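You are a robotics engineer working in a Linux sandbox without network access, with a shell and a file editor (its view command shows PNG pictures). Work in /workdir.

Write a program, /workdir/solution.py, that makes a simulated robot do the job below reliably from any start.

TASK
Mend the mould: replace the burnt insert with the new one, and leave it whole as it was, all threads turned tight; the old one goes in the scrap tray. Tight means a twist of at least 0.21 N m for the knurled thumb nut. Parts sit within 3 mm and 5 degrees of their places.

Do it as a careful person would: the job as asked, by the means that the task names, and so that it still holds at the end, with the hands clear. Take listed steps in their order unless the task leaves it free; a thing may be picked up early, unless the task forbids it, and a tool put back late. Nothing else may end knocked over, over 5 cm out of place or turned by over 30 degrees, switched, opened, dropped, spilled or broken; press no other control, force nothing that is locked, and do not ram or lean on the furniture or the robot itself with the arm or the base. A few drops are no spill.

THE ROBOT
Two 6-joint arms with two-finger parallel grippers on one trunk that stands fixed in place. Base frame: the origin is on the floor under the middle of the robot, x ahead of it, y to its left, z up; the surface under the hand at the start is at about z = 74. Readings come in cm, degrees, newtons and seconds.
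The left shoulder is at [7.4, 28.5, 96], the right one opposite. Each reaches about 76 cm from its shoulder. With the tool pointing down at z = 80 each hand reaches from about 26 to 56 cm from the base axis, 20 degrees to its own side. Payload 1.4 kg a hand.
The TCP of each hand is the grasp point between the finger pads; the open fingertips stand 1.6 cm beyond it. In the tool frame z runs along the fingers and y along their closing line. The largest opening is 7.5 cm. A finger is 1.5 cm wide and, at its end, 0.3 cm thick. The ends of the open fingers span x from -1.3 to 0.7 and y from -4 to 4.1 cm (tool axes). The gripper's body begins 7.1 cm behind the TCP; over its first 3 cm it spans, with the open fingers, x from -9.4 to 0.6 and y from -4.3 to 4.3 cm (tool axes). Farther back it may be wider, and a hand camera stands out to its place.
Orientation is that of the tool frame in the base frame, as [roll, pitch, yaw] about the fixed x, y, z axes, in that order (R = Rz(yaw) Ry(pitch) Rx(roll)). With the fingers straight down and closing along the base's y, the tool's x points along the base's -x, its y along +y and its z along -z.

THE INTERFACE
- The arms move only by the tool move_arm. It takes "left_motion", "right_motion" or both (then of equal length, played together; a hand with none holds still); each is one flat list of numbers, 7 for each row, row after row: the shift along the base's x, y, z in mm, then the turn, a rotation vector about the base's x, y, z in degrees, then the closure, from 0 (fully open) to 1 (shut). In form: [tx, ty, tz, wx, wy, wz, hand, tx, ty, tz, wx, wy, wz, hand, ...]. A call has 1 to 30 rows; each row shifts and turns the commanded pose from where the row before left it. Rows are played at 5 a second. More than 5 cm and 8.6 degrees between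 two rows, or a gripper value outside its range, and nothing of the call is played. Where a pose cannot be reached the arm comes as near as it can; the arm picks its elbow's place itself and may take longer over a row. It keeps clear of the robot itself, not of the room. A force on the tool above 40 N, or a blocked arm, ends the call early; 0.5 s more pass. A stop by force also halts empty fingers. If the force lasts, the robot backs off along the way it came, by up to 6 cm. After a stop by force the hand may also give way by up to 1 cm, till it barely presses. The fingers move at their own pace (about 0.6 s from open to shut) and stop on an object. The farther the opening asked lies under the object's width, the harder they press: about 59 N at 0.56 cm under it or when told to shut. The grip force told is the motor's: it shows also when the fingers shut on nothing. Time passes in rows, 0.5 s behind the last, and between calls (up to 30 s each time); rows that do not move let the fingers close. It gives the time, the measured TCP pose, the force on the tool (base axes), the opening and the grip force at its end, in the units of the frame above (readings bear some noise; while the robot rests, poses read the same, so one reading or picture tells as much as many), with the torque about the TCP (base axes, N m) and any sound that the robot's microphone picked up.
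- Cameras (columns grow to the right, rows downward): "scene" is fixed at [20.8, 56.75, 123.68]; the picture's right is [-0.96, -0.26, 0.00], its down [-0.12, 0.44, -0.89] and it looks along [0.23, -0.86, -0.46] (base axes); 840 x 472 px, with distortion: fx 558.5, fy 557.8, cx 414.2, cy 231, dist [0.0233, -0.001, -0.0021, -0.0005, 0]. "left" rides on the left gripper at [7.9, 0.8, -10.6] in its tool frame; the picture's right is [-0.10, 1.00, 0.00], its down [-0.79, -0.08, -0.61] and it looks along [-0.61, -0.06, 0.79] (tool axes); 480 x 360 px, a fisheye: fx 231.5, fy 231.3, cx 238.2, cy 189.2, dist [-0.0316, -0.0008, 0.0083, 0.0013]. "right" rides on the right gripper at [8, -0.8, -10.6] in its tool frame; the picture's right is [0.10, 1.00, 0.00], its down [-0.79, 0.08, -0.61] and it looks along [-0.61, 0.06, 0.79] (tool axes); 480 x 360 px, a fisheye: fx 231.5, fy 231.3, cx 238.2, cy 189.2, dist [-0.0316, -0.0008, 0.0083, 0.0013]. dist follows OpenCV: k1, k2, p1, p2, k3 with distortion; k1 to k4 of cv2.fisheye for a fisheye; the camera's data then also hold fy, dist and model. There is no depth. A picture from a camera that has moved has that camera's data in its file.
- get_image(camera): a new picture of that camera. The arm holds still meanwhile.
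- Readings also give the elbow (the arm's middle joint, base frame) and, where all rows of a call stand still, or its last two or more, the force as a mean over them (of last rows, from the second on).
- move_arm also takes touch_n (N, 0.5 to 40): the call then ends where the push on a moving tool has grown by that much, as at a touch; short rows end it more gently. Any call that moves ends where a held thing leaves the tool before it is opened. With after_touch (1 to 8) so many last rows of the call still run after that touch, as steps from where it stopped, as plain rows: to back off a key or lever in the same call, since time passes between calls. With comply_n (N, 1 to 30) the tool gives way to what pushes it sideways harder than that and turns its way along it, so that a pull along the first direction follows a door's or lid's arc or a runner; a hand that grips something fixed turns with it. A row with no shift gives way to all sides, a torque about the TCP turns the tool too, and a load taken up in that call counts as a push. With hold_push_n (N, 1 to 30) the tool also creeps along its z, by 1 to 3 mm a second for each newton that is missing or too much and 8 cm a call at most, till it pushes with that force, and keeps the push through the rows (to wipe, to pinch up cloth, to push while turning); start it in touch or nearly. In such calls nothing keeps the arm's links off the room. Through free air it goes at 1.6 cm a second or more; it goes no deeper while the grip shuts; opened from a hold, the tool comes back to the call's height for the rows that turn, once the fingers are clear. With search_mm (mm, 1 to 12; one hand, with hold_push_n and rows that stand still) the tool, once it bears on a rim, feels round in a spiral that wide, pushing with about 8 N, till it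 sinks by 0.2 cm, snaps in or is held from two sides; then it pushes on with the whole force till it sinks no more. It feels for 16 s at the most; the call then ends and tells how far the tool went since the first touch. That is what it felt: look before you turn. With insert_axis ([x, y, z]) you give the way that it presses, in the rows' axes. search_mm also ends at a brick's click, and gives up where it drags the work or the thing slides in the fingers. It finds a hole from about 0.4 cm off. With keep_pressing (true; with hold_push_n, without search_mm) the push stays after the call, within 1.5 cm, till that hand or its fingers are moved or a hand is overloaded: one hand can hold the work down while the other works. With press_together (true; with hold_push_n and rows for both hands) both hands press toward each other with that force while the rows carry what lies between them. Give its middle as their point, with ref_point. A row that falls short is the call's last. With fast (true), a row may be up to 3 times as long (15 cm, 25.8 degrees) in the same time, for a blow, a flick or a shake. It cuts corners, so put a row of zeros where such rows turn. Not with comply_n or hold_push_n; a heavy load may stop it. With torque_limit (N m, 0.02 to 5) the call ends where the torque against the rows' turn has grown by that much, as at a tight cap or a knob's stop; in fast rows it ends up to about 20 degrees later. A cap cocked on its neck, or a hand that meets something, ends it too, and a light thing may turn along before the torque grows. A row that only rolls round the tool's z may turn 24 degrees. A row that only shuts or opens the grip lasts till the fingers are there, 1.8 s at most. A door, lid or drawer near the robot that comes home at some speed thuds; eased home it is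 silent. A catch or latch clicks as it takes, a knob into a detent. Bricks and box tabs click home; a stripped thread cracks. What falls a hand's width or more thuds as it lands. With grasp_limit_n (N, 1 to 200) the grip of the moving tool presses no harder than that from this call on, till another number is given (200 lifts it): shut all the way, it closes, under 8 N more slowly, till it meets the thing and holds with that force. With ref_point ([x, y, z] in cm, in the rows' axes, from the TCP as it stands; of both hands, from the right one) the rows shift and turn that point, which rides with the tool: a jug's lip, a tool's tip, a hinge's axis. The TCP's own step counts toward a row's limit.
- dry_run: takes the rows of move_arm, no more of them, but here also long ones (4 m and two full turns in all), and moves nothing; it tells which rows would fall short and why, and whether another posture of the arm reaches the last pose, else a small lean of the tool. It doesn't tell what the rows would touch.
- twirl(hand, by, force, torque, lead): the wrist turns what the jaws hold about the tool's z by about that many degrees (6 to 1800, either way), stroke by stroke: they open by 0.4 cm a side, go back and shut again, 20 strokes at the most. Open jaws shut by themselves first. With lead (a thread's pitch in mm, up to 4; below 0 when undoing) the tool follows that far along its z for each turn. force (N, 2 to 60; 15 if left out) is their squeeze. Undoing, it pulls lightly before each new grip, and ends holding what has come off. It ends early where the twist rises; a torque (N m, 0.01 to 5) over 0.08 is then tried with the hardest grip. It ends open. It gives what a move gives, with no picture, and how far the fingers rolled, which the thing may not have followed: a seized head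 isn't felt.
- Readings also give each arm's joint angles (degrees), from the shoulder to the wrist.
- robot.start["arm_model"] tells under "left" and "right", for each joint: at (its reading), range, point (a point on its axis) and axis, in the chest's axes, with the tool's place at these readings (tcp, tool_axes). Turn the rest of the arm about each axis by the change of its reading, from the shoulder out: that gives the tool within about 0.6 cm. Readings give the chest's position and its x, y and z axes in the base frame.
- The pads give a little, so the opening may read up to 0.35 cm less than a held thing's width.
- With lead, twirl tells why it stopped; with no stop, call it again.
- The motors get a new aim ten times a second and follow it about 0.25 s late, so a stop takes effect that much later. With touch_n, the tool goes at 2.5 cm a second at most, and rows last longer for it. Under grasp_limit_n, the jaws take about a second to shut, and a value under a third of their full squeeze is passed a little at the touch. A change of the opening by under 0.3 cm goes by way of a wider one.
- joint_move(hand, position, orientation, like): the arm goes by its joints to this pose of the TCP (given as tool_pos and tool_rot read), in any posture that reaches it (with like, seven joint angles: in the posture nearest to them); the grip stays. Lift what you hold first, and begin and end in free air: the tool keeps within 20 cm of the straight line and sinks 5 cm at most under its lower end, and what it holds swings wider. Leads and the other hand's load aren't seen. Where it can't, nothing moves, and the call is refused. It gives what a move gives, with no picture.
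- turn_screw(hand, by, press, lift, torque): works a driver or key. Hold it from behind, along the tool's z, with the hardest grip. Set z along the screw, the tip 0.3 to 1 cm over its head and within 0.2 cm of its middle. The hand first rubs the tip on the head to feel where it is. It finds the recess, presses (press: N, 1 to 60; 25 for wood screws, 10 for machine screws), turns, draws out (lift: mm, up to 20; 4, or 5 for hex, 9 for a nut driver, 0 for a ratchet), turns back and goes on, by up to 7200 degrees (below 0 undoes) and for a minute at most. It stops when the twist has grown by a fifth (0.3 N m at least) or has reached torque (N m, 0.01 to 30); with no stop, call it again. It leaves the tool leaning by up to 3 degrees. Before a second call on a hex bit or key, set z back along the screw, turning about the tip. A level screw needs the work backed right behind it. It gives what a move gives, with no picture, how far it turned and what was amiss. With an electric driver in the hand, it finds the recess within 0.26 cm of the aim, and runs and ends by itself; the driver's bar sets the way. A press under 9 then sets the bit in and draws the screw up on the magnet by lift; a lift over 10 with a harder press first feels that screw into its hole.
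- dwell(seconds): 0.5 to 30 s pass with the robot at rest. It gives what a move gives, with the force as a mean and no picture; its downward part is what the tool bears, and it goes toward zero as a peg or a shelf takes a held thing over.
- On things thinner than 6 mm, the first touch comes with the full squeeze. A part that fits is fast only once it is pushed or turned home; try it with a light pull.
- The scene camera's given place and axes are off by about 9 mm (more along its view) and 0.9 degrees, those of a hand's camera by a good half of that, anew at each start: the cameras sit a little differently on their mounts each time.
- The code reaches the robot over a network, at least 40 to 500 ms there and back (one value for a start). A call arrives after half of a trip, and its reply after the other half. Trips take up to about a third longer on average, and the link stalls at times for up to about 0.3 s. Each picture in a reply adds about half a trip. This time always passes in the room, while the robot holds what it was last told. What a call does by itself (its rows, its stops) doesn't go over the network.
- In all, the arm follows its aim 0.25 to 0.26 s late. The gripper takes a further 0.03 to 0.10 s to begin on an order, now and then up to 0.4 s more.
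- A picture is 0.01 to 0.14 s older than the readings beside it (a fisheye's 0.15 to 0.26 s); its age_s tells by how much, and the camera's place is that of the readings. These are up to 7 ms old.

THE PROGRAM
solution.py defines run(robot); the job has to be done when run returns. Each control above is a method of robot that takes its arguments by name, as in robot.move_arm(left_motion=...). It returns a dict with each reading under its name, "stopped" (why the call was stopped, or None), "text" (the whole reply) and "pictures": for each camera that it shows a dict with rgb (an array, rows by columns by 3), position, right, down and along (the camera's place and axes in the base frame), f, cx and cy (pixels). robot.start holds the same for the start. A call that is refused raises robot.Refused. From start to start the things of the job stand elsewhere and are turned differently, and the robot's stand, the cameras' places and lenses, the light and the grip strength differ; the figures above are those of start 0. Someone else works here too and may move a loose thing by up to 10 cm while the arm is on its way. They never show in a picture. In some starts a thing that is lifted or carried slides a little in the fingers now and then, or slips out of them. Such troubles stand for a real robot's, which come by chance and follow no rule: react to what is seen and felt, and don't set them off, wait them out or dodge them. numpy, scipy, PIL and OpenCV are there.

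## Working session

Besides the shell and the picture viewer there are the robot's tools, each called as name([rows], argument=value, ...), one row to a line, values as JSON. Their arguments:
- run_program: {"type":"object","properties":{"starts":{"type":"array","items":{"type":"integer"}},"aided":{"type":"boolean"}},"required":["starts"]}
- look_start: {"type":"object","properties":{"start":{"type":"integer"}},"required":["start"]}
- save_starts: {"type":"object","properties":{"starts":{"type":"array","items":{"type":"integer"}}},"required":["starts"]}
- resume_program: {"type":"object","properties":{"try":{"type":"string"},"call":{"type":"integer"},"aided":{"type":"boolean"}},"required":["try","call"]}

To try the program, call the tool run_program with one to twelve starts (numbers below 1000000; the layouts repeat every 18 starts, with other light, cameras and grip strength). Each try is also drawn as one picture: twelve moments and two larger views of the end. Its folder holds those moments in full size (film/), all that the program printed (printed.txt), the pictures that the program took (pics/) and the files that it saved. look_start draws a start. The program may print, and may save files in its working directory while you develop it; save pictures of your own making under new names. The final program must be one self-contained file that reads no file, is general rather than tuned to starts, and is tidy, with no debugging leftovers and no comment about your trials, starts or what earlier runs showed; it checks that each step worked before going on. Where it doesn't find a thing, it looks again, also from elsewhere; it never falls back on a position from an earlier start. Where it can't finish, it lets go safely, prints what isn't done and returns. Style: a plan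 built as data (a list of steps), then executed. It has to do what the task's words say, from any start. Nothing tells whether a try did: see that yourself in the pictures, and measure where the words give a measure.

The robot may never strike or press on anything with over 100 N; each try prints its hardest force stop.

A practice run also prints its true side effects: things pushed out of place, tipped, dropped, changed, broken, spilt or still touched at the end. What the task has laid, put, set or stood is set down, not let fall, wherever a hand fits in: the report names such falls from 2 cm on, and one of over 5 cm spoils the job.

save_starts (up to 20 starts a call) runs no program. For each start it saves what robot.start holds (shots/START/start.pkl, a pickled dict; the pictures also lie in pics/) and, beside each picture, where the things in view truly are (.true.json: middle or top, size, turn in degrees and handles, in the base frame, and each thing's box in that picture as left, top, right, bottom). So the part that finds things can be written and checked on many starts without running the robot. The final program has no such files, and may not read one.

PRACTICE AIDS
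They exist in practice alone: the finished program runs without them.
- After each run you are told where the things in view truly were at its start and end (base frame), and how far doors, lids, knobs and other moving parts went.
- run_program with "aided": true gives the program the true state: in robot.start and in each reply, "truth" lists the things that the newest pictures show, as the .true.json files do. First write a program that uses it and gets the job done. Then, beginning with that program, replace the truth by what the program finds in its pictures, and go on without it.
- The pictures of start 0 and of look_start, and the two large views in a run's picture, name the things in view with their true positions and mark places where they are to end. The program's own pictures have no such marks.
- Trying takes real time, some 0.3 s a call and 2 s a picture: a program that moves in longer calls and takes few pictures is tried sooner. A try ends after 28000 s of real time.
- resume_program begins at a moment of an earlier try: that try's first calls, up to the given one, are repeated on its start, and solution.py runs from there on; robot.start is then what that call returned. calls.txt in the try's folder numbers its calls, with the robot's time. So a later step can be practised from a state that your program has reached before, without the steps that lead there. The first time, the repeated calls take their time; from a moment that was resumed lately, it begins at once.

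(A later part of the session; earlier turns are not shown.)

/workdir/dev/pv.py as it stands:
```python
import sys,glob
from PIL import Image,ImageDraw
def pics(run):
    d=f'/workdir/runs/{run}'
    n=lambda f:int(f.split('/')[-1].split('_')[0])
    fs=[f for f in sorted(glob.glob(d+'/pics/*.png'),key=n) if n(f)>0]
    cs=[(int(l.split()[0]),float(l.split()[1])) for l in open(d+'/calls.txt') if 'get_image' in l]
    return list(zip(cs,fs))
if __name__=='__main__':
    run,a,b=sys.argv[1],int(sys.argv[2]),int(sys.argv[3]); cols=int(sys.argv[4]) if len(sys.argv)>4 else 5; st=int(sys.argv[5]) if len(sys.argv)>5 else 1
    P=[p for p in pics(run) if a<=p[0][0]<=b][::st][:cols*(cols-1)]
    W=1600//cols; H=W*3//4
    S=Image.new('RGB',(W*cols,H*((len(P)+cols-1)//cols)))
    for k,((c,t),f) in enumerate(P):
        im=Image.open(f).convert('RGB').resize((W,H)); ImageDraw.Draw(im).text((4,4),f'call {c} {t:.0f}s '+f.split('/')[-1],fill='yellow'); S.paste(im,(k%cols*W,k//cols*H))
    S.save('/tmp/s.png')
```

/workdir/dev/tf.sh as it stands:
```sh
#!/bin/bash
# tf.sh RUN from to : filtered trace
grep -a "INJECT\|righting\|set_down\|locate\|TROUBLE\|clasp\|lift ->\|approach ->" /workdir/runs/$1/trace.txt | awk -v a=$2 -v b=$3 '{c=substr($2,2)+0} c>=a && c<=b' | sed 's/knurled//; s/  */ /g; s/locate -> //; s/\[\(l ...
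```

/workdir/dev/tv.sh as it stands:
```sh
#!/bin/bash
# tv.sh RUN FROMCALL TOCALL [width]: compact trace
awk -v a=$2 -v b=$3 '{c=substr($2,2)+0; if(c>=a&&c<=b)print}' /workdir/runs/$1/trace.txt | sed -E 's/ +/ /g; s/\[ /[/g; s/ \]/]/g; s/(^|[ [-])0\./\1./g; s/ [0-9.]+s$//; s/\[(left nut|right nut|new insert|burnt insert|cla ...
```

```bash
cd /workdir/dev; ./tf.sh 035_start399 0 9999 190 | grep -a -A60 "INJECT new" | head -64
```

```text
c344 INJECT new insert [ 49.91 -18.31 80.77] yaw -4 tilt 2
c345 TROUBLE the new insert was let go for practice
c349 new insert True 0.77 < W0.87 W0.81 T0.47 L0.48 L0.34>  [49.4, -16.7, 79.5] yaw -111.0 tilt 68 est-true [ 0.2 -0.14 0.6 ] lean 126.5]
c351 new insert False 0.77 < A0.67 W0.77 W0.83 L0.37>  [49.4, -16.7, 79.5] yaw -111.0 tilt 68 est-true [ 0.2 -0.14 0.6 ] lean 126.5]
c353 new insert True 0.80 < A0.66 W0.90 W0.89 L0.38>  [49.4, -16.7, 79.5] yaw -111.0 tilt 68 est-true [ 0.06 -0.81 -0.79] lean 63.6]
c353 righting -> new insert right cost 19.2 from [ 49.77 -18.91 80.14] yaw 90 tilt 45 to [ 46. -39.18 77.62] yaw 90 tilt -18 lean 64>0
c356 new insert False 0.85 < W0.54 W0.49 T0.25 L0.44>  [49.4, -16.7, 79.5] yaw -111.0 tilt 68 est-true [ 0.06 -0.81 -0.79] lean 63.6]
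c358 new insert False 0.85 < P0.38 W0.55 W0.50 T0.19 L0.22>  [49.4, -16.7, 79.5] yaw -111.0 tilt 68 est-true [ 0.06 -0.81 -0.79] lean 63.6]
c359 TROUBLE the fingers met something on the way down to the new insert
c363 new insert True 0.81 < W0.90 W0.83 T0.31 T0.44 L0.45 L0.48>  [49.1, -16.6, 79.5] yaw -106.0 tilt 57 est-true [ 0.18 -0.35 0.81] lean 88.1]
c365 new insert False 0.81 < A0.72 W0.76 W0.88 T0.30 L0.35 L0.41 L0.42>  [49.1, -16.6, 79.5] yaw -106.0 tilt 57 est-true [ 0.18 -0.35 0.81] lean 88.1]
c365 righting -> new insert right cost 64.4 from [ 49.1 -17.12 81.12] yaw -33 tilt 10 to [ 40.47 -40.97 77.47] yaw -93 tilt 10 lean 88>88
c368 new insert True 0.77 < W0.85 W0.69 T0.35 L0.36>  [49.1, -16.6, 79.5] yaw -106.0 tilt 57 est-true [-0.07 0.05 0.42] lean 62.8]
c368 TROUBLE the new insert lies otherwise than it was seen before
c372 new insert True 0.76 < W0.87 W0.83 T0.32 L0.48 L0.55>  [49.1, -16.6, 79.5] yaw -106.0 tilt 57 est-true [ 0.55 -0.91 -0.32] lean 125.8]
c374 new insert False 0.76 < W0.73 W0.79 L0.30 L0.34>  [49.1, -16.6, 79.5] yaw -106.0 tilt 57 est-true [ 0.55 -0.91 -0.32] lean 125.8]
c376 new insert False 0.76 < A0.75 W0.83 W0.80 L0.39>  [49.1, -16.6, 79.5] yaw -106.0 tilt 57 est-true [ 0.55 -0.91 -0.32] lean 125.8]
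c378 new insert True 0.87 < A0.91 T0.45 L0.47 L0.51 L0.57>  [49.1, -16.6, 79.5] yaw -106.0 tilt 57 est-true [-0.12 -0.26 0.78] lean 126.0]
c378 righting -> new insert right cost 24.9 from [ 47.38 -17.39 81.49] yaw 8 tilt 54 to [ 43.85 -39.53 78.35] yaw 108 tilt -44 lean 126>28
c381 new insert False 0.87 < W0.57 W0.37 T0.36 T0.35 L0.63 L0.39>  [49.1, -16.6, 79.5] yaw -106.0 tilt 57 est-true [-0.12 -0.26 0.78] lean 126.0]
c381 TROUBLE the new insert is not where it was
c385 new insert True 0.82 < W0.89 W0.83 T0.45 L0.50>  [49.1, -16.6, 79.5] yaw -106.0 tilt 57 est-true [ 0.44 -0.59 -0.45] lean 122.3]
c387 new insert False 0.82 < A0.75 W0.76 W0.78 T0.22 L0.37 L0.37 L0.20>  [49.1, -16.6, 79.5] yaw -106.0 tilt 57 est-true [ 0.44 -0.59 -0.45] lean 122.3]
c387 righting -> new insert right cost 27.0 from [ 48.02 -17.78 80.36] yaw 5 tilt 50 to [ 43.87 -39.52 78.35] yaw 105 tilt -44 lean 122>28
c390 new insert False 0.85 < P0.20 W0.23 W0.35 L0.56>  [49.1, -16.6, 79.5] yaw -106.0 tilt 57 est-true [ 0.44 -0.59 -0.45] lean 122.3]
c392 new insert False 0.85 < P0.17 W0.23 W0.27 T0.31 L0.55>  [49.1, -16.6, 79.5] yaw -106.0 tilt 57 est-true [ 0.44 -0.59 -0.45] lean 122.3]
c393 TROUBLE the fingers met something on the way down to the new insert
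c397 new insert True 0.83 < W0.91 W0.78 T0.44 L0.49>  [49.1, -16.7, 79.5] yaw -109.0 tilt 62 est-true [ 0.03 -0.91 0.4 ] lean 121.0]
c397 righting -> new insert right cost 29.2 from [ 47.74 -18.04 81.39] yaw 3 tilt 43 to [ 39.85 -39.39 78.23] yaw 103 tilt -50 lean 121>28
c400 new insert False 0.85 < W0.50 W0.57 T0.42 T0.32 L0.46 L0.36>  [49.1, -16.7, 79.5] yaw -109.0 tilt 62 est-true [ 0.03 -0.91 0.4 ] lean 121.0]
c400 TROUBLE the new insert is not where it was
c404 new insert True 0.79 < W0.89 W0.79 T0.45 L0.47>  [49.1, -16.7, 79.5] yaw -109.0 tilt 62 est-true [-1.01 -0.57 0.89] lean 90.8]
c406 new insert False 0.79 < A0.71 W0.87 W0.89 T0.35 L0.41 L0.47>  [49.1, -16.7, 79.5] yaw -109.0 tilt 62 est-true [-1.01 -0.57 0.89] lean 90.8]
c406 righting -> new insert right cost 27.3 from [ 48.17 -18.95 80.86] yaw 100 tilt 42 to [ 39.9 -39.47 77.33] yaw 100 tilt -42 lean 91>0
c409 new insert False 0.85 < W0.52 W0.43 L0.22 L0.29>  [49.1, -16.7, 79.5] yaw -109.0 tilt 62 est-true [-1.01 -0.57 0.89] lean 90.8]
c409 TROUBLE the new insert is not where it was
c413 new insert True 0.80 < W0.87 W0.85 T0.49 L0.46 L0.53>  [49.1, -16.7, 79.5] yaw -109.0 tilt 62 est-true [-0.7 -0.45 0.91] lean 85.9]
c415 new insert False 0.80 < W0.85 W0.90 T0.33 L0.41 L0.43 L0.35>  [49.1, -16.7, 79.5] yaw -109.0 tilt 62 est-true [-0.7 -0.45 0.91] lean 85.9]
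c415 righting -> new insert right cost 25.5 from [ 47.44 -18.41 81.92] yaw -77 tilt -23 to [44.65 3.93 77.53] yaw 3 tilt 44 lean 86>10
c418 new insert True 0.78 < A0.81 W0.83 W0.80 T0.49 L0.50 L0.27>  [49.1, -16.7, 79.5] yaw -109.0 tilt 62 est-true [-1.53 -0.16 0.69] lean 87.0]
c420 new insert True 0.81 < A0.85 W0.92 W0.84 T0.45 L0.54>  [49.1, -16.7, 79.5] yaw -109.0 tilt 62 est-true [-1.21 -0.34 1.26] lean 80.4]
c423 new insert True 0.82 < A0.84 W0.90 W0.83 L0.12>  [49.1, -16.7, 79.5] yaw -109.0 tilt 62 est-true [ 1.04 -0.34 -0.35] lean 75.8]
c423 TROUBLE the new insert lies otherwise than it was seen before
c426 new insert True 0.79 < W0.89 W0.84 T0.41 L0.44 L0.50>  [49.1, -16.7, 79.5] yaw -109.0 tilt 62 est-true [ 0.5 -0.81 -0.2 ] lean 123.7]
c428 new insert False 0.79 < A0.64 W0.79 W0.81 L0.33>  [49.1, -16.7, 79.5] yaw -109.0 tilt 62 est-true [ 0.5 -0.81 -0.2 ] lean 123.7]
c428 righting -> new insert right cost 31.3 from [ 48.04 -17.8 80.58] yaw 0 tilt 52 to [ 43.91 -40.49 78.35] yaw -100 tilt -44 lean 124>28
c431 new insert False 0.85 < W0.24 W0.31 T0.39 L0.64 L0.46>  [49.1, -16.7, 79.5] yaw -109.0 tilt 62 est-true [ 0.5 -0.81 -0.2 ] lean 123.7]
c431 TROUBLE the new insert is not where it was
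c435 new insert True 0.86 < W0.93 W0.78 T0.44 L0.52 L0.29>  [49.1, -16.7, 79.5] yaw -109.0 tilt 62 est-true [ 0.02 -0.92 0.43] lean 121.2]
c435 righting -> new insert right cost 37.0 from [ 47.72 -18. 81.42] yaw 3 tilt 43 to [ 39.86 -39.39 78.23] yaw 103 tilt -50 lean 121>28
c438 new insert False 0.86 < W0.44 W0.58 T0.33 L0.48 L0.33>  [49.1, -16.7, 79.5] yaw -109.0 tilt 62 est-true [ 0.02 -0.92 0.43] lean 121.2]
c438 TROUBLE the new insert is not where it was
c442 new insert True 0.79 < W0.86 W0.79 T0.47 L0.50>  [49.1, -16.7, 79.5] yaw -109.0 tilt 62 est-true [ 0.41 -0.94 -0.1 ] lean 122.8]
c444 new insert False 0.79 < A0.65 W0.77 W0.84 L0.36>  [49.1, -16.7, 79.5] yaw -109.0 tilt 62 est-true [ 0.41 -0.94 -0.1 ] lean 122.8]
c444 righting -> new insert right cost 40.2 from [ 47.96 -17.93 80.7 ] yaw 1 tilt 51 to [ 43.92 -40.49 78.35] yaw -99 tilt -44 lean 123>28
c447 new insert False 0.85 < W0.26 W0.31 T0.48 L0.60 L0.50>  [49.1, -16.7, 79.5] yaw -109.0 tilt 62 est-true [ 0.41 -0.94 -0.1 ] lean 122.8]
c447 TROUBLE the new insert is not where it was
c451 new insert True 0.82 < W0.89 W0.80 T0.46 L0.50 L0.27>  [49.1, -16.7, 79.5] yaw -109.0 tilt 62 est-true [ 0.09 -1.04 0.34] lean 121.5]
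c453 new insert False 0.82 < A0.66 W0.82 W0.85 L0.36 L0.41>  [49.1, -16.7, 79.5] yaw -109.0 tilt 62 est-true [ 0.09 -1.04 0.34] lean 121.5]
c453 righting -> new insert right cost 44.7 from [ 47.78 -18.01 81.31] yaw 1 tilt 44 to [ 41.9 -40.62 78.23] yaw -99 tilt -50 lean 122>28
c456 new insert False 0.85 < W0.39 W0.59 L0.48>  [49.1, -16.7, 79.5] yaw -109.0 tilt 62 est-true [ 0.09 -1.04 0.34] lean 121.5]
```

```bash
cd /workdir/dev; ./tv.sh 035_start398 222 236 200; echo; grep -a -n "TROUBLE" ../runs/035_start399/trace.txt | head -8 | cut -c1-200; python3 pv.py 035_start398 224 240 3
```

```text
c222 approach -> miss [-.01 -. -.02 -.1 .05 -.07]
c223 clasp -> w 3.99 54.1N [T [33.5, -8.2, 76.3] yaw 175.0 tilt 89 est-true [1.34 .08 -.61] lean 84.6]
c225 look r [34.6 -8.35 79.08] yaw 5 tilt 12 .98/98 [-.01 -.06 -.06 -.1 .01 -.08] hold False [. . . . . .] [T [33.2, -8.3, 78.9] yaw 179.0 tilt 90 est-true [1.45 .13 -.64] lean 84.4]
c225 lift -> True [T [33.2, -8.3, 78.9] yaw 179.0 tilt 90 est-true [1.45 .13 -.64] lean 84.4]
c225 set_down burnt insert [42. -36. 75.93] yaw 153 tilt -9
c227 look r [43.99 -35.84 80.5] yaw -116 tilt 11 None [. . . . . .] hold False [. . . . . .] [T [43.5, -34.9, 80.2] yaw 53.0 tilt 90 est-true [-.77 -1.18 -.53] lean 83.9]
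c227 TROUBLE the place for the burnt insert is taken
c227 recover 
c228 set_down burnt insert [32. -40. 75.6] yaw 105 tilt -0
c230 look r [34.07 -39.4 80.15] yaw -108 tilt 22 None [. . . . . .] hold False [. . . . . .] [T [33.1, -37.9, 79.6] yaw -110.0 tilt 90 est-true [-.51 -1.41 -.26] lean 90.0]
c230 TROUBLE the place for the burnt insert is taken
c230 recover 
c231 set_down burnt insert [44. -42. 75.6] yaw 105 tilt -0
c233 look r [46.04 -41.42 80.23] yaw -108 tilt 22 None [. . . . . .] hold False [. . . . . .] [T [45.0, -40.6, 79.7] yaw -110.0 tilt 90 est-true [-.55 -1.29 -.28] lean 89.9]
c233 TROUBLE the place for the burnt insert is taken
c233 recover 
c234 set_down burnt insert [56. -42. 75.6] yaw 135 tilt -0
c236 look r [57.48 -40.7 80.37] yaw -78 tilt 22 None [. . . . . .] hold False [. . . . . .] [T [55.7, -40.4, 79.9] yaw -82.0 tilt 90 est-true [.29 -1.33 -.35] lean 90.3]
c236 TROUBLE the place for the burnt insert is taken
c236 recover 

121: 381.8 c172   TROUBLE something is in the way under the left nut
160: 478.1 c213 TROUBLE the burnt insert was let go for practice
194: 593.5 c246   TROUBLE something is in the way under the burnt insert
197: 598.3 c249   TROUBLE the right arm stopped in row 5 (right hand): the force on the tool passed its limit at 40 N (the readings are from after the stop); the commanded pose is now the measured one
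214: 663.7 c268 TROUBLE the burnt insert slipped out of the fingers
234: 729.3 c287   TROUBLE the burnt insert slipped out of the fingers
259: 808.6 c311   TROUBLE the burnt insert lies otherwise than it was seen before
298: 874.8 c345   TROUBLE the new insert was let go for practice
```

View /tmp/s.png

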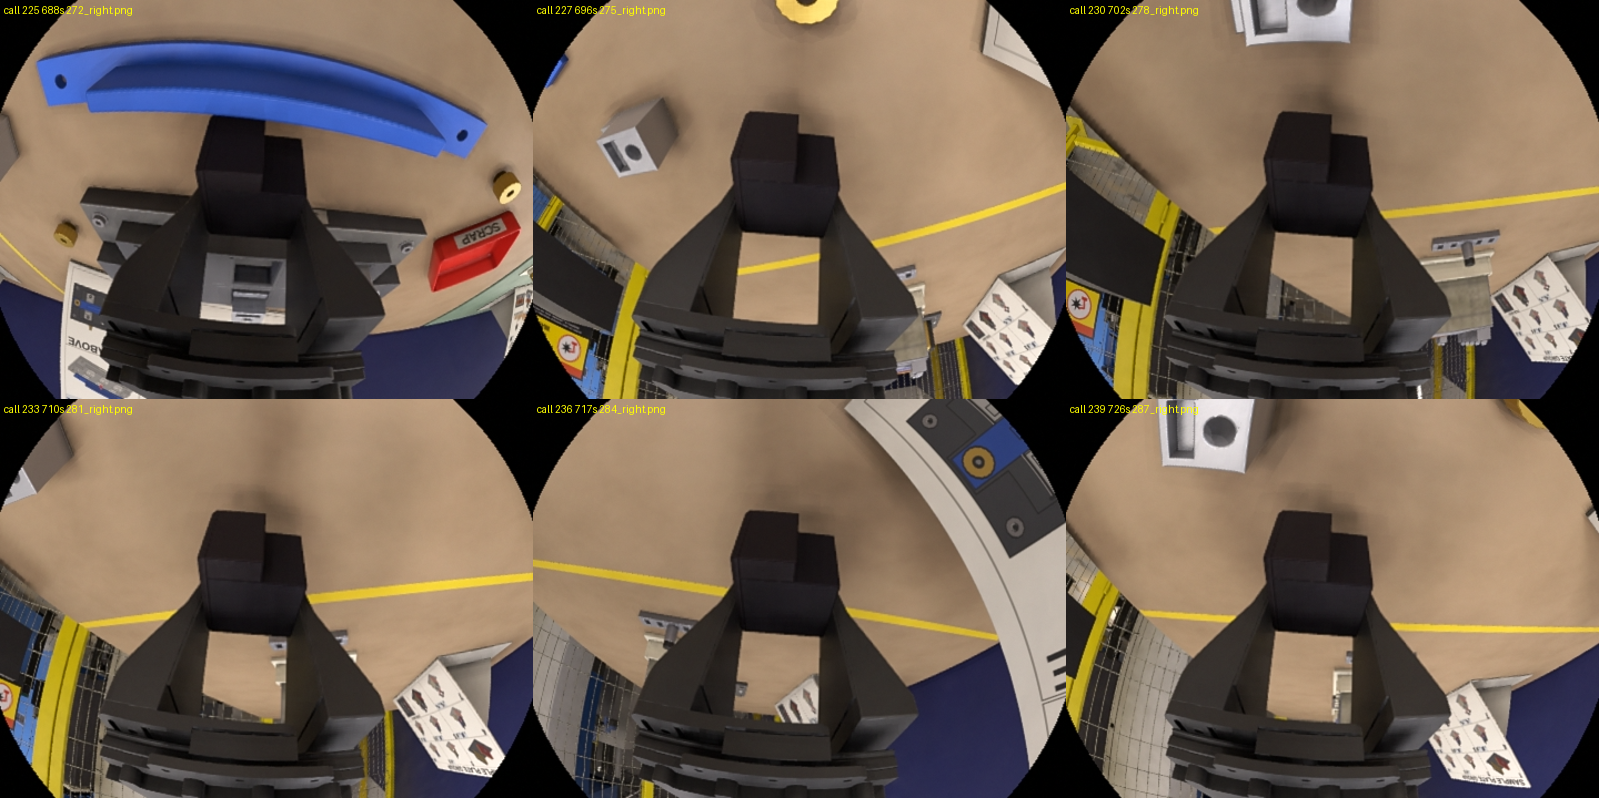

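```bash
cd /workdir/dev; ./tv.sh 035_start399 163 180 200; echo ...; ./tv.sh 035_start399 228 290 190 | grep -av "passing" | head -60
```

```text
c163 lift -> False [T [52.5, -4.2, 80.9] yaw -101.0 tilt 0 est-true [. . -.02] lean .0]
c165 clasp -> w 2.75 48.7N [T [52.5, -4.2, 80.9] yaw -102.0 tilt 0 est-true [. . -.02] lean .0]
c166 play -> lag [.09 .02 -.13 .35 -.09 .11] yaw 89 z 82.08 F [1.7 -.3 -1.3] T -.06 w 2.76
c168 look r [52.4 -4.93 84.12] yaw 89 tilt 30 .82/165 [-.02 -.01 -.03 .02 .44 .23] hold True [.04 .04 .04 .35 .02 -.2] [T [52.2, -4.1, 83.0] yaw 18.0 tilt 1 est-true [.03 .03 -.3] lean .3]
c168 lift -> True [T [52.2, -4.1, 83.0] yaw 18.0 tilt 1 est-true [.03 .03 -.3] lean .3]
c168 set_down left nut [48. 4. 74.] yaw 75 tilt -0
c170 look r [48.13 3.84 80.44] yaw 75 tilt 30 None [. . . . . .] hold True [.02 -.04 -. -.24 -.08 .13] [T [48.1, 4.5, 79.2] yaw 4.0 tilt 0 est-true [.02 .16 -.19] lean .7]
c172 lower -> [0] 1.10 off [.04 .22 1.1 .2 -.21 -.09] F [-4.2 -3.1 5.]
c172 TROUBLE something is in the way under the left nut
c172 recover 
c174 set_down left nut [44. 12. 74.] yaw 75 tilt -0
c176 look r [44.03 11.68 80.45] yaw 75 tilt 30 None [. . . . . .] hold True SLID [.6 .03 .89 -.16 .07 .09] [T [43.9, 12.3, 77.7] yaw .0 tilt 1 est-true [.05 .13 .26] lean .6]
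c178 lower -> [0] .21 off [.21 -.03 .21 .17 -.5 -.17] F [.1 -1.1 4.2]
c180 locate -> left nut passing True .92 < N0.92> [T [44.1, 12.2, 75.0] yaw -1.0 tilt 0 est-true [-.06 .18 .34] lean .1]
c180 look r [43.94 11.45 80.24] yaw 75 tilt 30 None [. . . . . .]
c180 STEP 3 lift off the clamp bar
c180 righting -> clamp bar right cost 5.8 from [52.57 -17.16 82.06] yaw -90 tilt 2 to [38. -17.82 77.79] yaw -90 tilt 2 lean 0>0
c180 approach clamp bar
...
c228 look r [32.55 -37.39 80.7] yaw -31 tilt 10 .90/261 [.04 .09 .01 -.07 .1 .09] hold True [.03 . -.01 -.05 -.02 -.04] [T [32.4, -37.2, 79.9] yaw -30.0 tilt 89 est-true [.26 -. -.21] lean 8
c230 lower -> [0] -.22 off [-.15 .11 -.22 -.06 .3 -.05] F [-.6 -.2 .2]
c232 look r [32.42 -37.51 79.97] yaw -31 tilt 10 .90/239 [-.01 -.11 -.02 .07 -.09 -.15]
c232 locate -> burnt insert True .89 < P0.27 L0.93> [T [32.5, -37.4, 76.3] yaw -31.0 tilt 90 est-true [.29 -.02 -.2] lean 90.2]
c232 righting -> burnt insert right cost 16.9 from [32.12 -38.85 76.85] yaw 59 tilt 48 to [32.28 -37.53 77.33] yaw 59 tilt -42 lean 90>0
c232 approach burnt insert
c235 look r [32.24 -38.77 80.5] yaw 59 tilt 47 .82/211 [-.09 .05 .28 -1.21 -.37 .07]
c235 locate -> burnt insert True .81 < A0.84 P0.12 T0.60 T0.34 T0.09 L0.74 L0.48 L0.23> [T [32.5, -37.4, 76.3] yaw -31.0 tilt 90 est-true [.14 .07 .16] lean 89.5]
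c237 settle -> miss [.07 .04 -.03 .13 -.16 -.02] lead [.08 -. .01 .05 -.1 -.07]
c238 look r [31.92 -38.98 80.15] yaw 59 tilt 47 .78/196 [.01 -.2 -.09 -.21 -.35 -.09]
c238 locate -> burnt insert True .75 < A0.78 P0.12 T0.40 T0.25 L0.59 L0.70 L0.29> [T [32.5, -37.4, 76.3] yaw -31.0 tilt 90 est-true [.07 -.07 .13] lean 89.7]
c239 approach -> miss [-.04 -.07 .04 -.17 -.15 -.]
c240 clasp -> w 3.19 48.1N [T [32.5, -37.4, 76.3] yaw -31.0 tilt 90 est-true [.07 -.07 .13] lean 89.7]
c242 look r [31.69 -38.7 79.32] yaw 59 tilt 48 .82/141 [-.12 .14 -.3 .07 -.33 -.11] hold True [.03 .03 .01 -. .03 .07] [T [32.3, -37.5, 78.9] yaw -30.0 tilt 90 est-true [. .17 -.12] lean 89.
c242 lift -> True [T [32.3, -37.5, 78.9] yaw -30.0 tilt 90 est-true [. .17 -.12] lean 89.7]
c242 set_down burnt insert [32. -38. 74.] yaw 59 tilt -0
c244 look r [32.28 -37.43 80.75] yaw 59 tilt -41 None [. . . . . .] hold True [.01 -. -.01 -.11 -.04 .09] [T [32.0, -37.6, 79.5] yaw -31.0 tilt 2 est-true [-.03 .03 .] lean 1.0]
c246 lower -> [0] 1.11 off [-.01 .13 1.11 .51 .71 .05] F [-1.5 -1.2 7.9]
c246 TROUBLE something is in the way under the burnt insert
c246 recover 
c248 !! ['stopped in row 5 (right hand): the force on the tool passed its limit at 40 N (the readings are from after the stop); the commanded pose is now the measured one']
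c249 TROUBLE the right arm stopped in row 5 (right hand): the force on the tool passed its limit at 40 N (the readings are from after the stop); the commanded pose is now the measured one
c249 recover 
c251 set_down burnt insert [34. -50. 74.] yaw 60 tilt -0
c253 look r [34.46 -49.39 80.87] yaw 60 tilt -41 None [. . . . . .] hold True [. . . .08 -.02 -.08] [T [34.3, -49.5, 79.7] yaw -29.0 tilt 1 est-true [-.11 -.04 -.08] lean .7]
c255 lower -> [0] -.07 off [.27 .01 -.07 .03 -.29 .23] F [. .2 -1.1]
c257 look r [34.57 -49.55 79.96] yaw 60 tilt -42 None [. . . . . .]
c257 route -> burnt insert direct False right cost 21.8 from [34.25 -50.04 78.01] yaw -119 tilt 8 to [39.99 4.01 78.01] yaw 150 tilt 8 lean 0>0
c257 approach burnt insert
c261 look r [34.35 -50.12 81.17] yaw -119 tilt 7 None [. . . . . .]
c261 locate -> burnt insert True .92 < N0.92> [T [34.4, -49.6, 76.0] yaw -29.0 tilt 0 est-true [.06 -.09 -.15] lean .6]
c263 settle -> miss [-.04 .02 -.04 -.23 -.04 .22] lead [-.06 .05 -.01 -.23 -.16 .04]
c264 look r [34.49 -50. 81.1] yaw -120 tilt 8 None [. . . . . .]
c264 locate -> burnt insert True .93 < N0.93> [T [34.4, -49.6, 76.0] yaw -29.0 tilt 0 est-true [-.02 -.18 -.17] lean .6]
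c265 approach -> miss [.02 .01 -.08 -.06 -.09 -.08]
c266 clasp -> w 3.16 60.7N [T [34.4, -49.6, 76.0] yaw -29.0 tilt 0 est-true [-.02 -.18 -.17] lean .6]
c267 !! ['stopped in row 13 (right hand): the held thing left the tool; the commanded pose is now the measured one']
c268 TROUBLE the burnt insert slipped out of the fingers
c268 recover 
c273 look r [31.49 -48.28 86.99] yaw -35 tilt 11 .94/188 [-.06 -.08 -.02 .01 .29 -.22]
c273 locate -> burnt insert True .88 < T0.89 L0.91> [T [34.4, -50.0, 76.0] yaw -26.0 tilt 0 est-true [.11 .1 -.06] lean .1]
c273 route -> burnt insert direct False right cost 21.9 from [34.11 -50.99 78.01] yaw 64 tilt 8 to [39.23 3.56 78.01] yaw 30 tilt 8 lean 0>0
c273 approach burnt insert
c276 look r [34.26 -51.1 81.39] yaw 64 tilt 8 None [. . . . . .]
c276 locate -> burnt insert True .89 < N0.89 N0.88 A0.89> [T [34.4, -50.0, 76.0] yaw -26.0 tilt 0 est-true [.03 .18 -.17] lean 1.0]
c277 settle -> miss [.04 .01 -.1 .09 -.17 -.14] lead [.02 . -.05 .04 -.09 -.07]
c278 look r [33.94 -50.9 81.13] yaw 63 tilt 8 None [. . . . . .]
c278 locate -> burnt insert True .86 < N0.86 N0.85 A0.85> [T [34.4, -50.0, 76.0] yaw -26.0 tilt 0 est-true [-.06 .07 -.15] lean .2]
c280 settle -> miss [.01 -.02 -.01 -. .07 -.41] lead [-.05 -.04 -.11 .03 -.02 -.33]
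c281 look r [33.92 -51. 81.06] yaw 64 tilt 8 None [. . . . . .]
c281 locate -> burnt insert True .88 < N0.88 N0.85 A0.87> [T [34.4, -50.0, 76.0] yaw -26.0 tilt 0 est-true [-.01 .2 -.21] lean .1]
c282 approach -> miss [-.02 -.02 -.09 -.01 .38 -.01]
c283 clasp -> w 3.16 60.0N [T [34.4, -50.0, 76.0] yaw -26.0 tilt 0 est-true [-.01 .2 -.21] lean .1]
c285 look r [33.79 -50.83 80.58] yaw 64 tilt 8 None [. . . . . .] hold True [-.05 .04 -.01 .04 .01 -.06] [T [34.2, -49.8, 78.6] yaw -26.0 tilt 1 est-true [-.03 .15 -.14] lean .6]
c285 lift -> True [T [34.2, -49.8, 78.6] yaw -26.0 tilt 1 est-true [-.03 .15 -.14] lean .6]
c285 set_down burnt insert [40. 4. 74.] yaw 30 tilt -0
c286 !! ['stopped in row 12 (right hand): the held thing left the tool; the commanded pose is now the measured one']
c287 TROUBLE the burnt insert slipped out of the fingers
c287 recover 
```

```bash
cd /workdir/dev; cat src/40_arm.py
```

```text
# ---------------------------------------------------------------- the arms


class Trouble(Exception):
    """A step did not work out."""


class Link:
    """The robot and its latest readings."""

    def __init__(self, robot):
        self.robot, self.reply = robot, robot.start

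    def call(self, control, **arguments):
        try:
            reply = getattr(self.robot, control)(**arguments)
        except self.robot.Refused as refusal:
            raise Trouble(f"{control} was refused: {refusal}") from refusal
        if "left_tool_pos" in reply:
            self.reply = reply
        return reply

    def view(self, camera):
        return View(self.call("get_image", camera=camera)["pictures"][camera])


class Chain:
    """An arm's kinematics as its motors tell them, and the stiffness of its joints in N m a radian."""

    STIFFNESS = np.array([80, 80, 90, 12, 12, 12])

    def __init__(self, start, side):
        model = start["arm_model"][side]
        chest = pose(start["chest position"], np.array(start["chest axes"]).T)
        self.used = [i for i, axis in enumerate(model["axis"]) if norm(axis) > 0.5]
        self.zero = np.array(model["at"])[self.used]
        self.low, self.high = (np.array(model["range"])[self.used] + (2.5, -2.5)).T
        self.low[2] = max(self.low[2], 20)  # a straighter elbow swings wide at the least change
        self.points = apply(chest, np.array(model["point"])[self.used])
        self.axes = np.array([chest[:3, :3] @ model["axis"][i] / norm(model["axis"][i]) for i in self.used])
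        self.tool = chest @ pose(model["tcp"], Rotation.from_matrix(np.array(model["tool_axes"]).T).as_matrix())

    def forward(self, joints):
        """The tool's pose, and its change per degree of each joint."""
        turns = rot(self.axes * (joints - self.zero)[..., None])
        links = pose(self.points - (turns @ self.points[..., None])[..., 0], turns)
        frames = np.stack(list(itertools.accumulate(np.moveaxis(links, -3, 0), np.matmul)), -3)
        axes = (frames[..., :3, :3] @ self.axes[..., None])[..., 0]
        points = (frames[..., :3, :3] @ self.points[..., None])[..., 0] + frames[..., :3, 3]
        tool = frames[..., -1, :, :] @ self.tool
        return tool, flipped(np.concatenate([np.cross(axes, tool[..., None, :3, 3] - points) * RAD, axes], -1))

    def yielding(self, joints, point):
        """For an upward newton at a point in tool axes: the degrees that each joint gives way,
        and the cm that this point rises."""
        tools, slopes = self.forward(joints)
        lever = np.cross(tools[:, :3, :3] @ point, (0, 0, RAD))
        rise = slopes[:, 2] + (lever[..., None] * slopes[:, 3:]).sum(1)
        give = rise / (100 * RAD ** 2 * self.STIFFNESS)
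        return give, (give * rise).sum(1, keepdims=True)

    def bearing(self, frame):
        """The direction from the shoulder to a frame's origin."""
        return np.degrees(np.arctan2(frame[..., 1, 3] - self.points[0, 1], frame[..., 0, 3] - self.points[0, 0]))

    def roll(self, frame):
        return wrap(heading(frame) - self.bearing(frame))

    def solve(self, goals, seeds=None):
        """Joint angles for a stack of tool poses, or as near as the joints allow, and which poses
        they reach."""
        if seeds is None:
            seeds = np.tile([0.0, 45, 70, 55, 90, 0], (len(goals), 1))
            seeds[:, [0, 5]] = np.c_[self.bearing(goals), self.roll(goals)] * np.sign(self.axes[[0, 5], 2])
        joints, weight = np.clip(seeds, self.low, self.high), np.array([1, 1, 1, 0.3, 0.3, 0.3])
        unsolved = np.arange(len(goals))
        for _ in range(14):
            tools, slopes = self.forward(joints[unsolved])
            miss = gap(tools, goals[unsolved]) * weight
            off = norm(miss) > 0.01
            unsolved, miss, slopes = unsolved[off], miss[off], slopes[off] * weight[:, None]
            if not off.any():
                break
            pull, now = (flipped(slopes) @ miss[..., None])[..., 0], joints[unsolved]
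            movable = ~((now <= self.low) & (pull < 0) | (now >= self.high) & (pull > 0))
            slopes = slopes * movable[:, None]
            step = np.linalg.solve(flipped(slopes) @ slopes + 1e-4 * np.eye(6), (pull * movable)[..., None])[..., 0]
            step *= np.minimum(1, 25 / (np.abs(step).max(1, keepdims=True) + 1e-9))
            joints[unsolved] = np.clip(now + step, self.low, self.high)
        return joints, ~np.isin(np.arange(len(goals)), unsolved)


class Misreading:
    """How far the tool truly lies from its reading: a Gaussian process over the arm's postures,
    learnt from sightings of the mould."""

    SMOOTH = np.diag([0.15] * 3 + [0.25] * 3) ** 2
    PLAY = np.diag([0.08, 0.14, 0.06, 0.15, 0.15, 0.2]) ** 2

    def __init__(self, chain):
        self.chain, self.seen = chain, []
        self.tilting = np.linalg.inv(chain.forward(np.array([0, 35, 80, 60, 90, 0]))[1])[:, 3:]
        self.postures = self.weights = self.trend = None

    def features(self, joints):
        """The errors that offset joints, a tilted wrist, a bent hand or a misjudged mould would give."""
        tools, slopes = self.chain.forward(joints)
        in_tool = np.zeros_like(slopes)
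        in_tool[:, :3, :3], in_tool[:, 3:, 3:] = 0.1 * tools[:, :3, :3], 0.3 * tools[:, :3, :3]
        fixed = np.broadcast_to(np.diag([0.8] * 3 + [1.5] * 3), slopes.shape)
        swivel = np.c_[np.cross((0, 0, RAD), tools[:, :3, 3] - (45, 0, 0)), np.tile((0, 0, 1), (len(tools), 1))]
        return np.concatenate([slopes * 0.7, slopes @ self.tilting * 2.0, in_tool, fixed, 3 * swivel[..., None]], -1)

    def likeness(self, joints, scale):
        return np.exp(-(norm(joints[:, None] - self.postures) / scale) ** 2)

    def learn(self, joints, error, spread):
        self.seen = [entry for entry in self.seen if norm(entry[0] - joints) > 5][-50:] + [(joints, error, spread)]
        self.postures = np.array([entry[0] for entry in self.seen])
        features = self.features(self.postures).reshape(6 * len(self.seen), -1)
        matrix = features @ features.T + np.kron(self.likeness(self.postures, 40), self.SMOOTH)
        for i, entry in enumerate(self.seen):
            matrix[6 * i:6 * i + 6, 6 * i:6 * i + 6] += entry[2] + self.PLAY
        weights = np.linalg.solve(matrix, np.concatenate([entry[1] for entry in self.seen]))
        self.weights, self.trend = weights.reshape(-1, 6), features.T @ weights

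    def at(self, joints):
        if not self.seen:
            return np.zeros_like(joints)
        play = self.likeness(joints, 25)[:, -1:] * (self.PLAY @ self.weights[-1])
        return self.features(joints) @ self.trend + self.likeness(joints, 40) @ self.weights @ self.SMOOTH + play


class Arm:
    """One arm, moved in true poses.

    aim is its commanded pose, which is only roughly known while adrift, and lead is how far that
    must lie beyond what the model of its soft joints says. load is the thing in its hand;
    first_grasp is its pose in tool axes as it was gripped, grasp as it has slid since, and hold as
    it was last seen.
    """

    def __init__(self, link, side):
        self.link, self.side = link, side
        self.outward = 1 if side == "left" else -1
        self.resting = shift(27, 36 * self.outward, TABLE_Z + 24) @ hand_down()
        self.chain = Chain(link.robot.start, side)
        self.misreading = Misreading(self.chain)
        view = View(link.robot.start["pictures"][side])
        self.mount = inverse(self.reading) @ view.eye
        self.table_tone = view.tone_at(grid(np.arange(20, 34), span(36, 1), [TABLE_Z]))
        self.aim, self.adrift, self.opening = self.reading, False, min(self.width, FULL_OPENING)
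        self.shunned = []
        self.carry(None)

    def carry(self, thing, grip=PINCH):
        """Note what the fingers hold now. They have drawn it to their middle and squared it."""
        if thing:
            miss = gap(np.eye(4), inverse(thing.pose @ grip) @ self.tool)
            grip = grip @ nudged(np.eye(4), miss * (1, 0, 1, 0, 1, 0))
        self.load, self.lead = thing, np.zeros(6)
        self.hold = self.grasp = self.first_grasp = inverse(grip)

    @property
    def slid(self):
        middle = shift(*self.load.shape.middle)
        change = gap(self.first_grasp @ middle, self.grasp @ middle)
        return norm(change[:3]) > 0.2 or norm(change[3:]) > 3.5

    @property
    def outline(self):
        """Points in tool axes that cover the hand and its load."""
        points = hand_points(max(self.opening, self.width))
        return np.vstack([points, apply(self.hold, self.load.shape.points)]) if self.load else points

    def height_over(self, goal):
        return gap(goal, self.tool @ self.hold)[2]

    def read(self, name):
        return np.array(self.link.reply[f"{self.side}_{name}"], float)

    @property
    def reading(self):
        return pose(self.read("tool_pos"), Rotation.from_euler("xyz", self.read("tool_rot"), degrees=True).as_matrix())

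    @property
    def joints(self):
        return self.read("joint angles")[self.chain.used]

    @property
    def width(self):
        return float(self.read("width"))

    @property
    def twist(self):
        """The torque that the hand meets as it turns something clockwise, seen from above."""
        return self.read("wrist_torque")[2]

    @property
    def tool(self):
        return nudged(self.reading, self.misreading.at(self.joints[None])[0])

    def strain(self, goals):
        """How near true poses take the arm to its joints' limits or to being stretched; infinite
        for those that it cannot reach. Poses at which something went wrong count as awkward too."""
        joints = self.chain.solve(goals)[0]
        joints, reached = self.chain.solve(nudged(goals, -self.misreading.at(joints)), joints)
        slack, bend = np.minimum(joints - self.chain.low, self.chain.high - joints).min(1), joints[:, 2]
        strain = np.maximum(7 - slack, 0) + np.maximum(55 - bend, 0) ** 2 / 25
        for shunned in self.shunned:
            strain += 6 * np.exp(-norm(gap(goals, shunned) / (2, 2, 2, 10, 10, 10)) ** 2)
        return np.where(reached & (slack > 0.5) & (bend > 24) & ~self.crowded(goals), strain, np.inf)

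    def crowded(self, goals):
        """Which poses take the hand too near the robot's stand, its shoulder or the other arm at rest."""
        corners = apply(goals, HAND_CORNERS)
        at_stand = (corners[..., ::2] < STAND.points.max(0)[::2] + (1.2, TABLE_Z + 1.2)).all(-1).any(-1)
        at_shoulder = norm(apply(goals, self.mount[:3, 3]) - self.chain.points[1]) < 14.5
        return at_stand | at_shoulder | (norm(goals[:, :2, 3] - self.resting[:2, 3] * (1, -1)) < 21)

    def aims(self, goals, press=0.0):
        """The commands that bring the tool with its load to true poses, or as near as the joints
        allow. With press it also pushes straight down, so that it would sink that far if it could."""
        goals = np.reshape(goals, (-1, 4, 4))
        joints = self.chain.solve(goals)[0]
        for _ in range(2):
            joints = self.chain.solve(nudged(goals, -self.misreading.at(joints)), joints)[0]
        miss = gap(nudged(self.chain.forward(joints)[0], self.misreading.at(joints)), goals)
        if norm(miss[:, :3]).max() > 8 or norm(miss[:, 3:]).max() > 25:
            raise Trouble(f"the way leads out of the {self.side} arm's reach")
        centre, weight = (self.load.shape.middle, self.load.shape.weight) if self.load else (np.zeros(3), 0)
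        give, rise = self.chain.yielding(joints, apply(self.hold, centre))
        return self.feasible(nudged(self.chain.forward(joints + give * (weight - press / rise))[0], self.lead), joints)

    def feasible(self, aims, seeds):
        return self.chain.forward(self.chain.solve(aims, seeds)[0])[0]

    def circling(self, aims, radius, rows, per_turn=4):
        """Aims on a rocking spiral that winds in from radius to nothing. It shakes the joints loose
        from their friction, and works a load into its place."""
        angle, size = np.arange(rows + 1) * 2 * np.pi / per_turn, np.linspace(radius, 0, rows + 1)
        rocking = min(5, 50 / self.load.shape.extent.max()) if self.load else 5
        x, y = size * np.cos(angle), size * np.sin(angle)
        return nudged(aims, np.c_[x, y, 0 * x, rocking * y, -rocking * x, rocking * size * np.cos(0.7 * angle)])

    def view(self):
        """A picture from the hand's camera, placed in the world, with the gripper masked out."""
        view, tool = self.link.view(self.side), self.tool
        view.eye, view.colours = tool @ self.mount, colour_masks(view.rgb, self.table_tone)
        view.rgb *= np.exp(5 - self.table_tone[2])  # the same exposure in every camera
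        view.free &= ~view.cover([apply(tool, piece) for piece in gripper_pieces(self.side, self.width)], 1)
        return view

    def calibrate(self):
        """Find the camera's place on the hand from the outline of the fingers."""
        shots = []
        for width in (3.0, FULL_OPENING):
            self.play([width])
            view = self.link.view(self.side)
            view.eye = inverse(self.reading) @ view.eye
            shots.insert(0, (view, self.width))
        fit = find_camera_mount(self.side, shots)
        if fit.share > 0.7:
            self.mount = fit.pose
        return fit.share > 0.7

    def play(self, aims, pace=3.0, twist=8.0, **options):
        """Command the aims one after the other, in rows of at most pace cm and twist degrees.
        A number among them is a new opening of the jaws. Tells why the arm stopped early, or None."""
        rows, passed = [], [self.aim]
        for aim in aims:
            if np.isscalar(aim):
                self.opening, aim = float(np.clip(aim, 0, FULL_OPENING)), passed[-1]
            way = gap(passed[-1], aim)
            for left in range(int(np.ceil(max(norm(way[:3]) / pace, norm(way[3:]) / twist, 1))), 0, -1):
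                step = np.round(gap(passed[-1], aim) / left, 2)  # the robot keeps no more digits
                passed.append(nudged(passed[-1], step))
                rows.append(np.r_[step[:3] * 10, step[3:], 1 - self.opening / FULL_OPENING])
        for first in range(0, len(rows), 30):
            motion = {f"{self.side}_motion": np.concatenate(rows[first:first + 30]).tolist()}
            reply = self.link.call("move_arm", **motion, **options)
            if reply["stopped"] or "out of reach" in reply["text"]:
                self.link.call("dwell", seconds=1.0)
                self.aim, self.adrift = self.reading, True
                return reply["stopped"] or "could not reach its goal"
            self.aim = passed[min(first + 30, len(rows))]
        return None

    def move(self, aims, pace=3.0, twist=8.0, **options):
        """Play aims where nothing should stop the arm or take its load."""
        stopped = self.play(aims, pace, twist, **options)
        if self.load and self.width < self.opening + 0.3:
            lost = self.load
            lost.pose = self.tool @ self.hold
            lost.lose()
            self.carry(None)
            raise Trouble(f"the {lost.name} slipped out of the fingers")
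        if stopped:
            raise Trouble(f"the {self.side} arm {stopped}")

    def shifted(self, aim, step):
        """The aim, moved in the world by a step as far as the arm can follow."""
        return self.feasible((step @ aim)[None], self.joints[None])[0]

    def regain(self):
        """Find the commanded pose again after a stop, in free air."""
        if self.adrift:
            self.play(self.circling(self.aim, 0.3, 10), 1.5)
            self.lead, self.adrift = np.zeros(6), False
            self.aim = self.aims(self.tool)[0]

    def settle(self, goal, within=0.1):
        """Come to a true pose in free air."""
        for _ in range(3):
            self.move(self.circling(self.aims(goal), 0.3, 10), 1.5)
            miss = gap(self.tool, goal)
            self.lead = np.clip(self.lead + 0.5 * miss, -1, 1)
            if norm(miss[:2]) < within and abs(miss[2]) < 2 * within and norm(miss[3:]) < 5 * within:
                break
```

```bash
cd /workdir/dev; cat hn.py; cat o6.py; sed -n 1,200p src/20_vision.py | sed -n '/^def fit_edges/,/^def /p;/^def best_poses/,/^def /p;/^class Fit/,/^def /p'; grep -n "^def \|^class \|^[A-Z_, ]* = " src/20_vision.py
```

```text
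"""offline harness: setup(run,call) -> scene with the poses known then, view (gripper masked), truth in the scene's frame"""
import build,sys,pickle,json,time,glob,functools; exec(build.source())
from sh import picmap
from PIL import Image
from sheet import sheet
np.set_printoptions(precision=2,suppress=True,linewidth=200)
@functools.lru_cache(2)
def data(run):
    d=f'/workdir/runs/{run}/'; st,log=pickle.load(open(d+'log.pkl','rb'))
    return picmap(run),pickle.load(open(d+'views.pkl','rb')),st,log,pickle.load(open(d+'states.pkl','rb'))[1]
NAMES={'right nut':'knurled thumb nut','left nut':'knurled thumb nut','new insert':'insert'}
class A: pass
def setup(run,c):
    M,views,st,log,states=data(run); j=json.load(open(M[c][:-4]+'.json')); j['rgb']=np.array(Image.open(M[c]).convert('RGB')); v=View(j)
    v.eye,poses=views[c][:2]; side=log[c-1][1]['camera']; S=states[max(states)][2]; arm=A(); arm.side=side; arm.mount=S['arms'][side=='left'][0]; arm.tool=v.eye@inverse(arm.mount)
    r=next(o for _,_,o in log[c-1::-1] if side+'_width' in o); arm.width=r[side+'_width']; arm.force=r[side+'_grip_force']
    tone=View(st['pictures'][side]).tone_at(grid(np.arange(20, 34), span(36, 1), [TABLE_Z])); v.colours=colour_masks(v.rgb,tone); v.rgb*=np.exp(5-tone[2])
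    v.free&=~v.cover([apply(arm.tool,p) for p in gripper_pieces(side,arm.width)],1)
    sc=Scene(); P=dict(poses)
    if 'mould' not in P: return None
    sc.set_mould(P['mould']); sc.burnt.home=sc.spare.home=sc.inserts.pop(1).home
    for t in(sc.bar,*sc.nuts,sc.burnt,sc.spare,sc.tray):
        t.pose=None; t.doubt()
        if t.name in P: t.note(P[t.name],t.home is not None and norm(gap(P[t.name],sc.home(t))[:2])<.02)
    sc.bare=S['bare']
    fit=sc.sight_mould(v); v.sure=fit is not None; v.fit=fit
    back=sc.mould.pose@inverse(S['M']); T=[]
    for t in log[c-1][2].get('truth',[]):
        if 'centre' in t: T.append(dict(t,at=apply(back,np.array(t['centre'],float))))
    return sc,v,arm,T
def err(t,T):
    p=apply(t.pose,t.shape.middle); c=[x for x in T if x['name']==NAMES.get(t.name,t.name)]
    if not c: return None,None
    x=min(c,key=lambda x:norm(x['at']-p)); return p-x['at'],x
def draw(v,things,k=1,box=None):
    im=cv2.resize(v.rgb.astype(np.uint8),None,fx=k,fy=k,interpolation=cv2.INTER_CUBIC)
    for t in things:
        for p in v.pixels(moved(t.pose,t.shape.visible(t.pose,v.eye[:3,3]))[:,:3]): cv2.circle(im,tuple(np.round((p+.5)*k-.5).astype(int).tolist()),1,(255,0,255),-1)
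    return im
LAST=[]
_bf=Scene.best_fit
def bf(s,v,t,st,sig,tk):
    r=_bf(s,v,t,st,sig,tk); LAST.append(({ON_TABLE:'T',NEAR_TABLE:'N',IN_PLACE:'P',ASKEW:'A',LYING:'L',WEDGED:'W'}[sig],round(float(r[0]),2))); return r
Scene.best_fit=bf
from hn import *
runs=sorted(d.split('/')[-1] for d in glob.glob('/workdir/runs/032_start*'))[int(sys.argv[1])::2]
for run in runs:
    M,views,st,log,states=data(run); cs=[]
    for c in sorted(views)[20:]:
        if c not in M: continue
        eye,poses=views[c][:2]; P=dict(poses); home=apply(P['mould']@POCKETS[1],np.zeros(3))
        if norm(home-eye[:3,3])>31 or c<states[4][0] or c>states[6][0]: continue
        back=P['mould']@inverse(states[max(states)][2]['M']); T=[(t['name'],apply(back,np.array(t['centre'],float))) for t in log[c-1][2].get('truth',[]) if 'centre' in t]
        if any(n in('insert','burnt insert') and norm(p[:2]-home[:2])<5.5 for n,p in T): continue
        cs.append(c)
    for c in cs[::max(1,len(cs)//3)][:3]:
        sc,v,arm,T=setup(run,c); o=[]
        if not v.sure: continue
        for t in(sc.burnt,sc.spare):
            tk=sc.accounted(v,t)
            for fr,re in((sc.wedgings(t),1.2),(sc.perches(t),1.5)):
                keep=t.pose; t.pose=sc.home(t)@shift(z=3.6)
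                g,f=sc.best_fit(v,t,sc.likely_poses(v,t,fr,re,20),WEDGED,tk); o.append(g-.07-sc.unlikeliness(v,t,f) if g else 0); t.pose=keep
        print(run,c,f"{norm(sc.home(t)[:3,3]-v.eye[:3,3]):.0f}cm",np.array(o),flush=True)
class Fit:
    """A pose found in pictures: share is the part of the visible edge samples that agree with it."""

    def __init__(self, frame, share=0.0, count=0, spread=None):
        self.pose, self.share, self.count = frame, share, count
        self.spread = np.eye(6) * 1e4 if spread is None else spread
        self.merit = count * (2 - 1 / share) if share else -np.inf


def fit_edges(sights, start, prior, sigma, reaches=(4, 3, 2, 1.5), signed=False):
def fit_edges(sights, start, prior, sigma, reaches=(4, 3, 2, 1.5), signed=False):
    """Pose of a body that lays its edges on those of the pictures.

    sights lists (view, function of the body's pose that gives the visible edge samples in
    body axes); prior and sigma say where the pose is expected and how surely.
    """
    frame, stiff = start, np.diag(1 / np.array(sigma, float) ** 2)
    for reach in reaches:
4:def line(start, end, count, margin=0.1):
12:def circle(centre, radius, count):
18:def rectangle(x0, x1, y0, y1, z, along_x, along_y):
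24:def moved(frame, edges):
28:def behind(points, eye, boxes):
39:def widened(mask, margin):
45:def tones(rgb):
51:def colour_masks(rgb, table_tone):
62:class View:
184:class Fit:
193:def fit_edges(sights, start, prior, sigma, reaches=(4, 3, 2, 1.5), signed=False):
230:def best_poses(view, edges, poses, blur, keep, signed=False):
```

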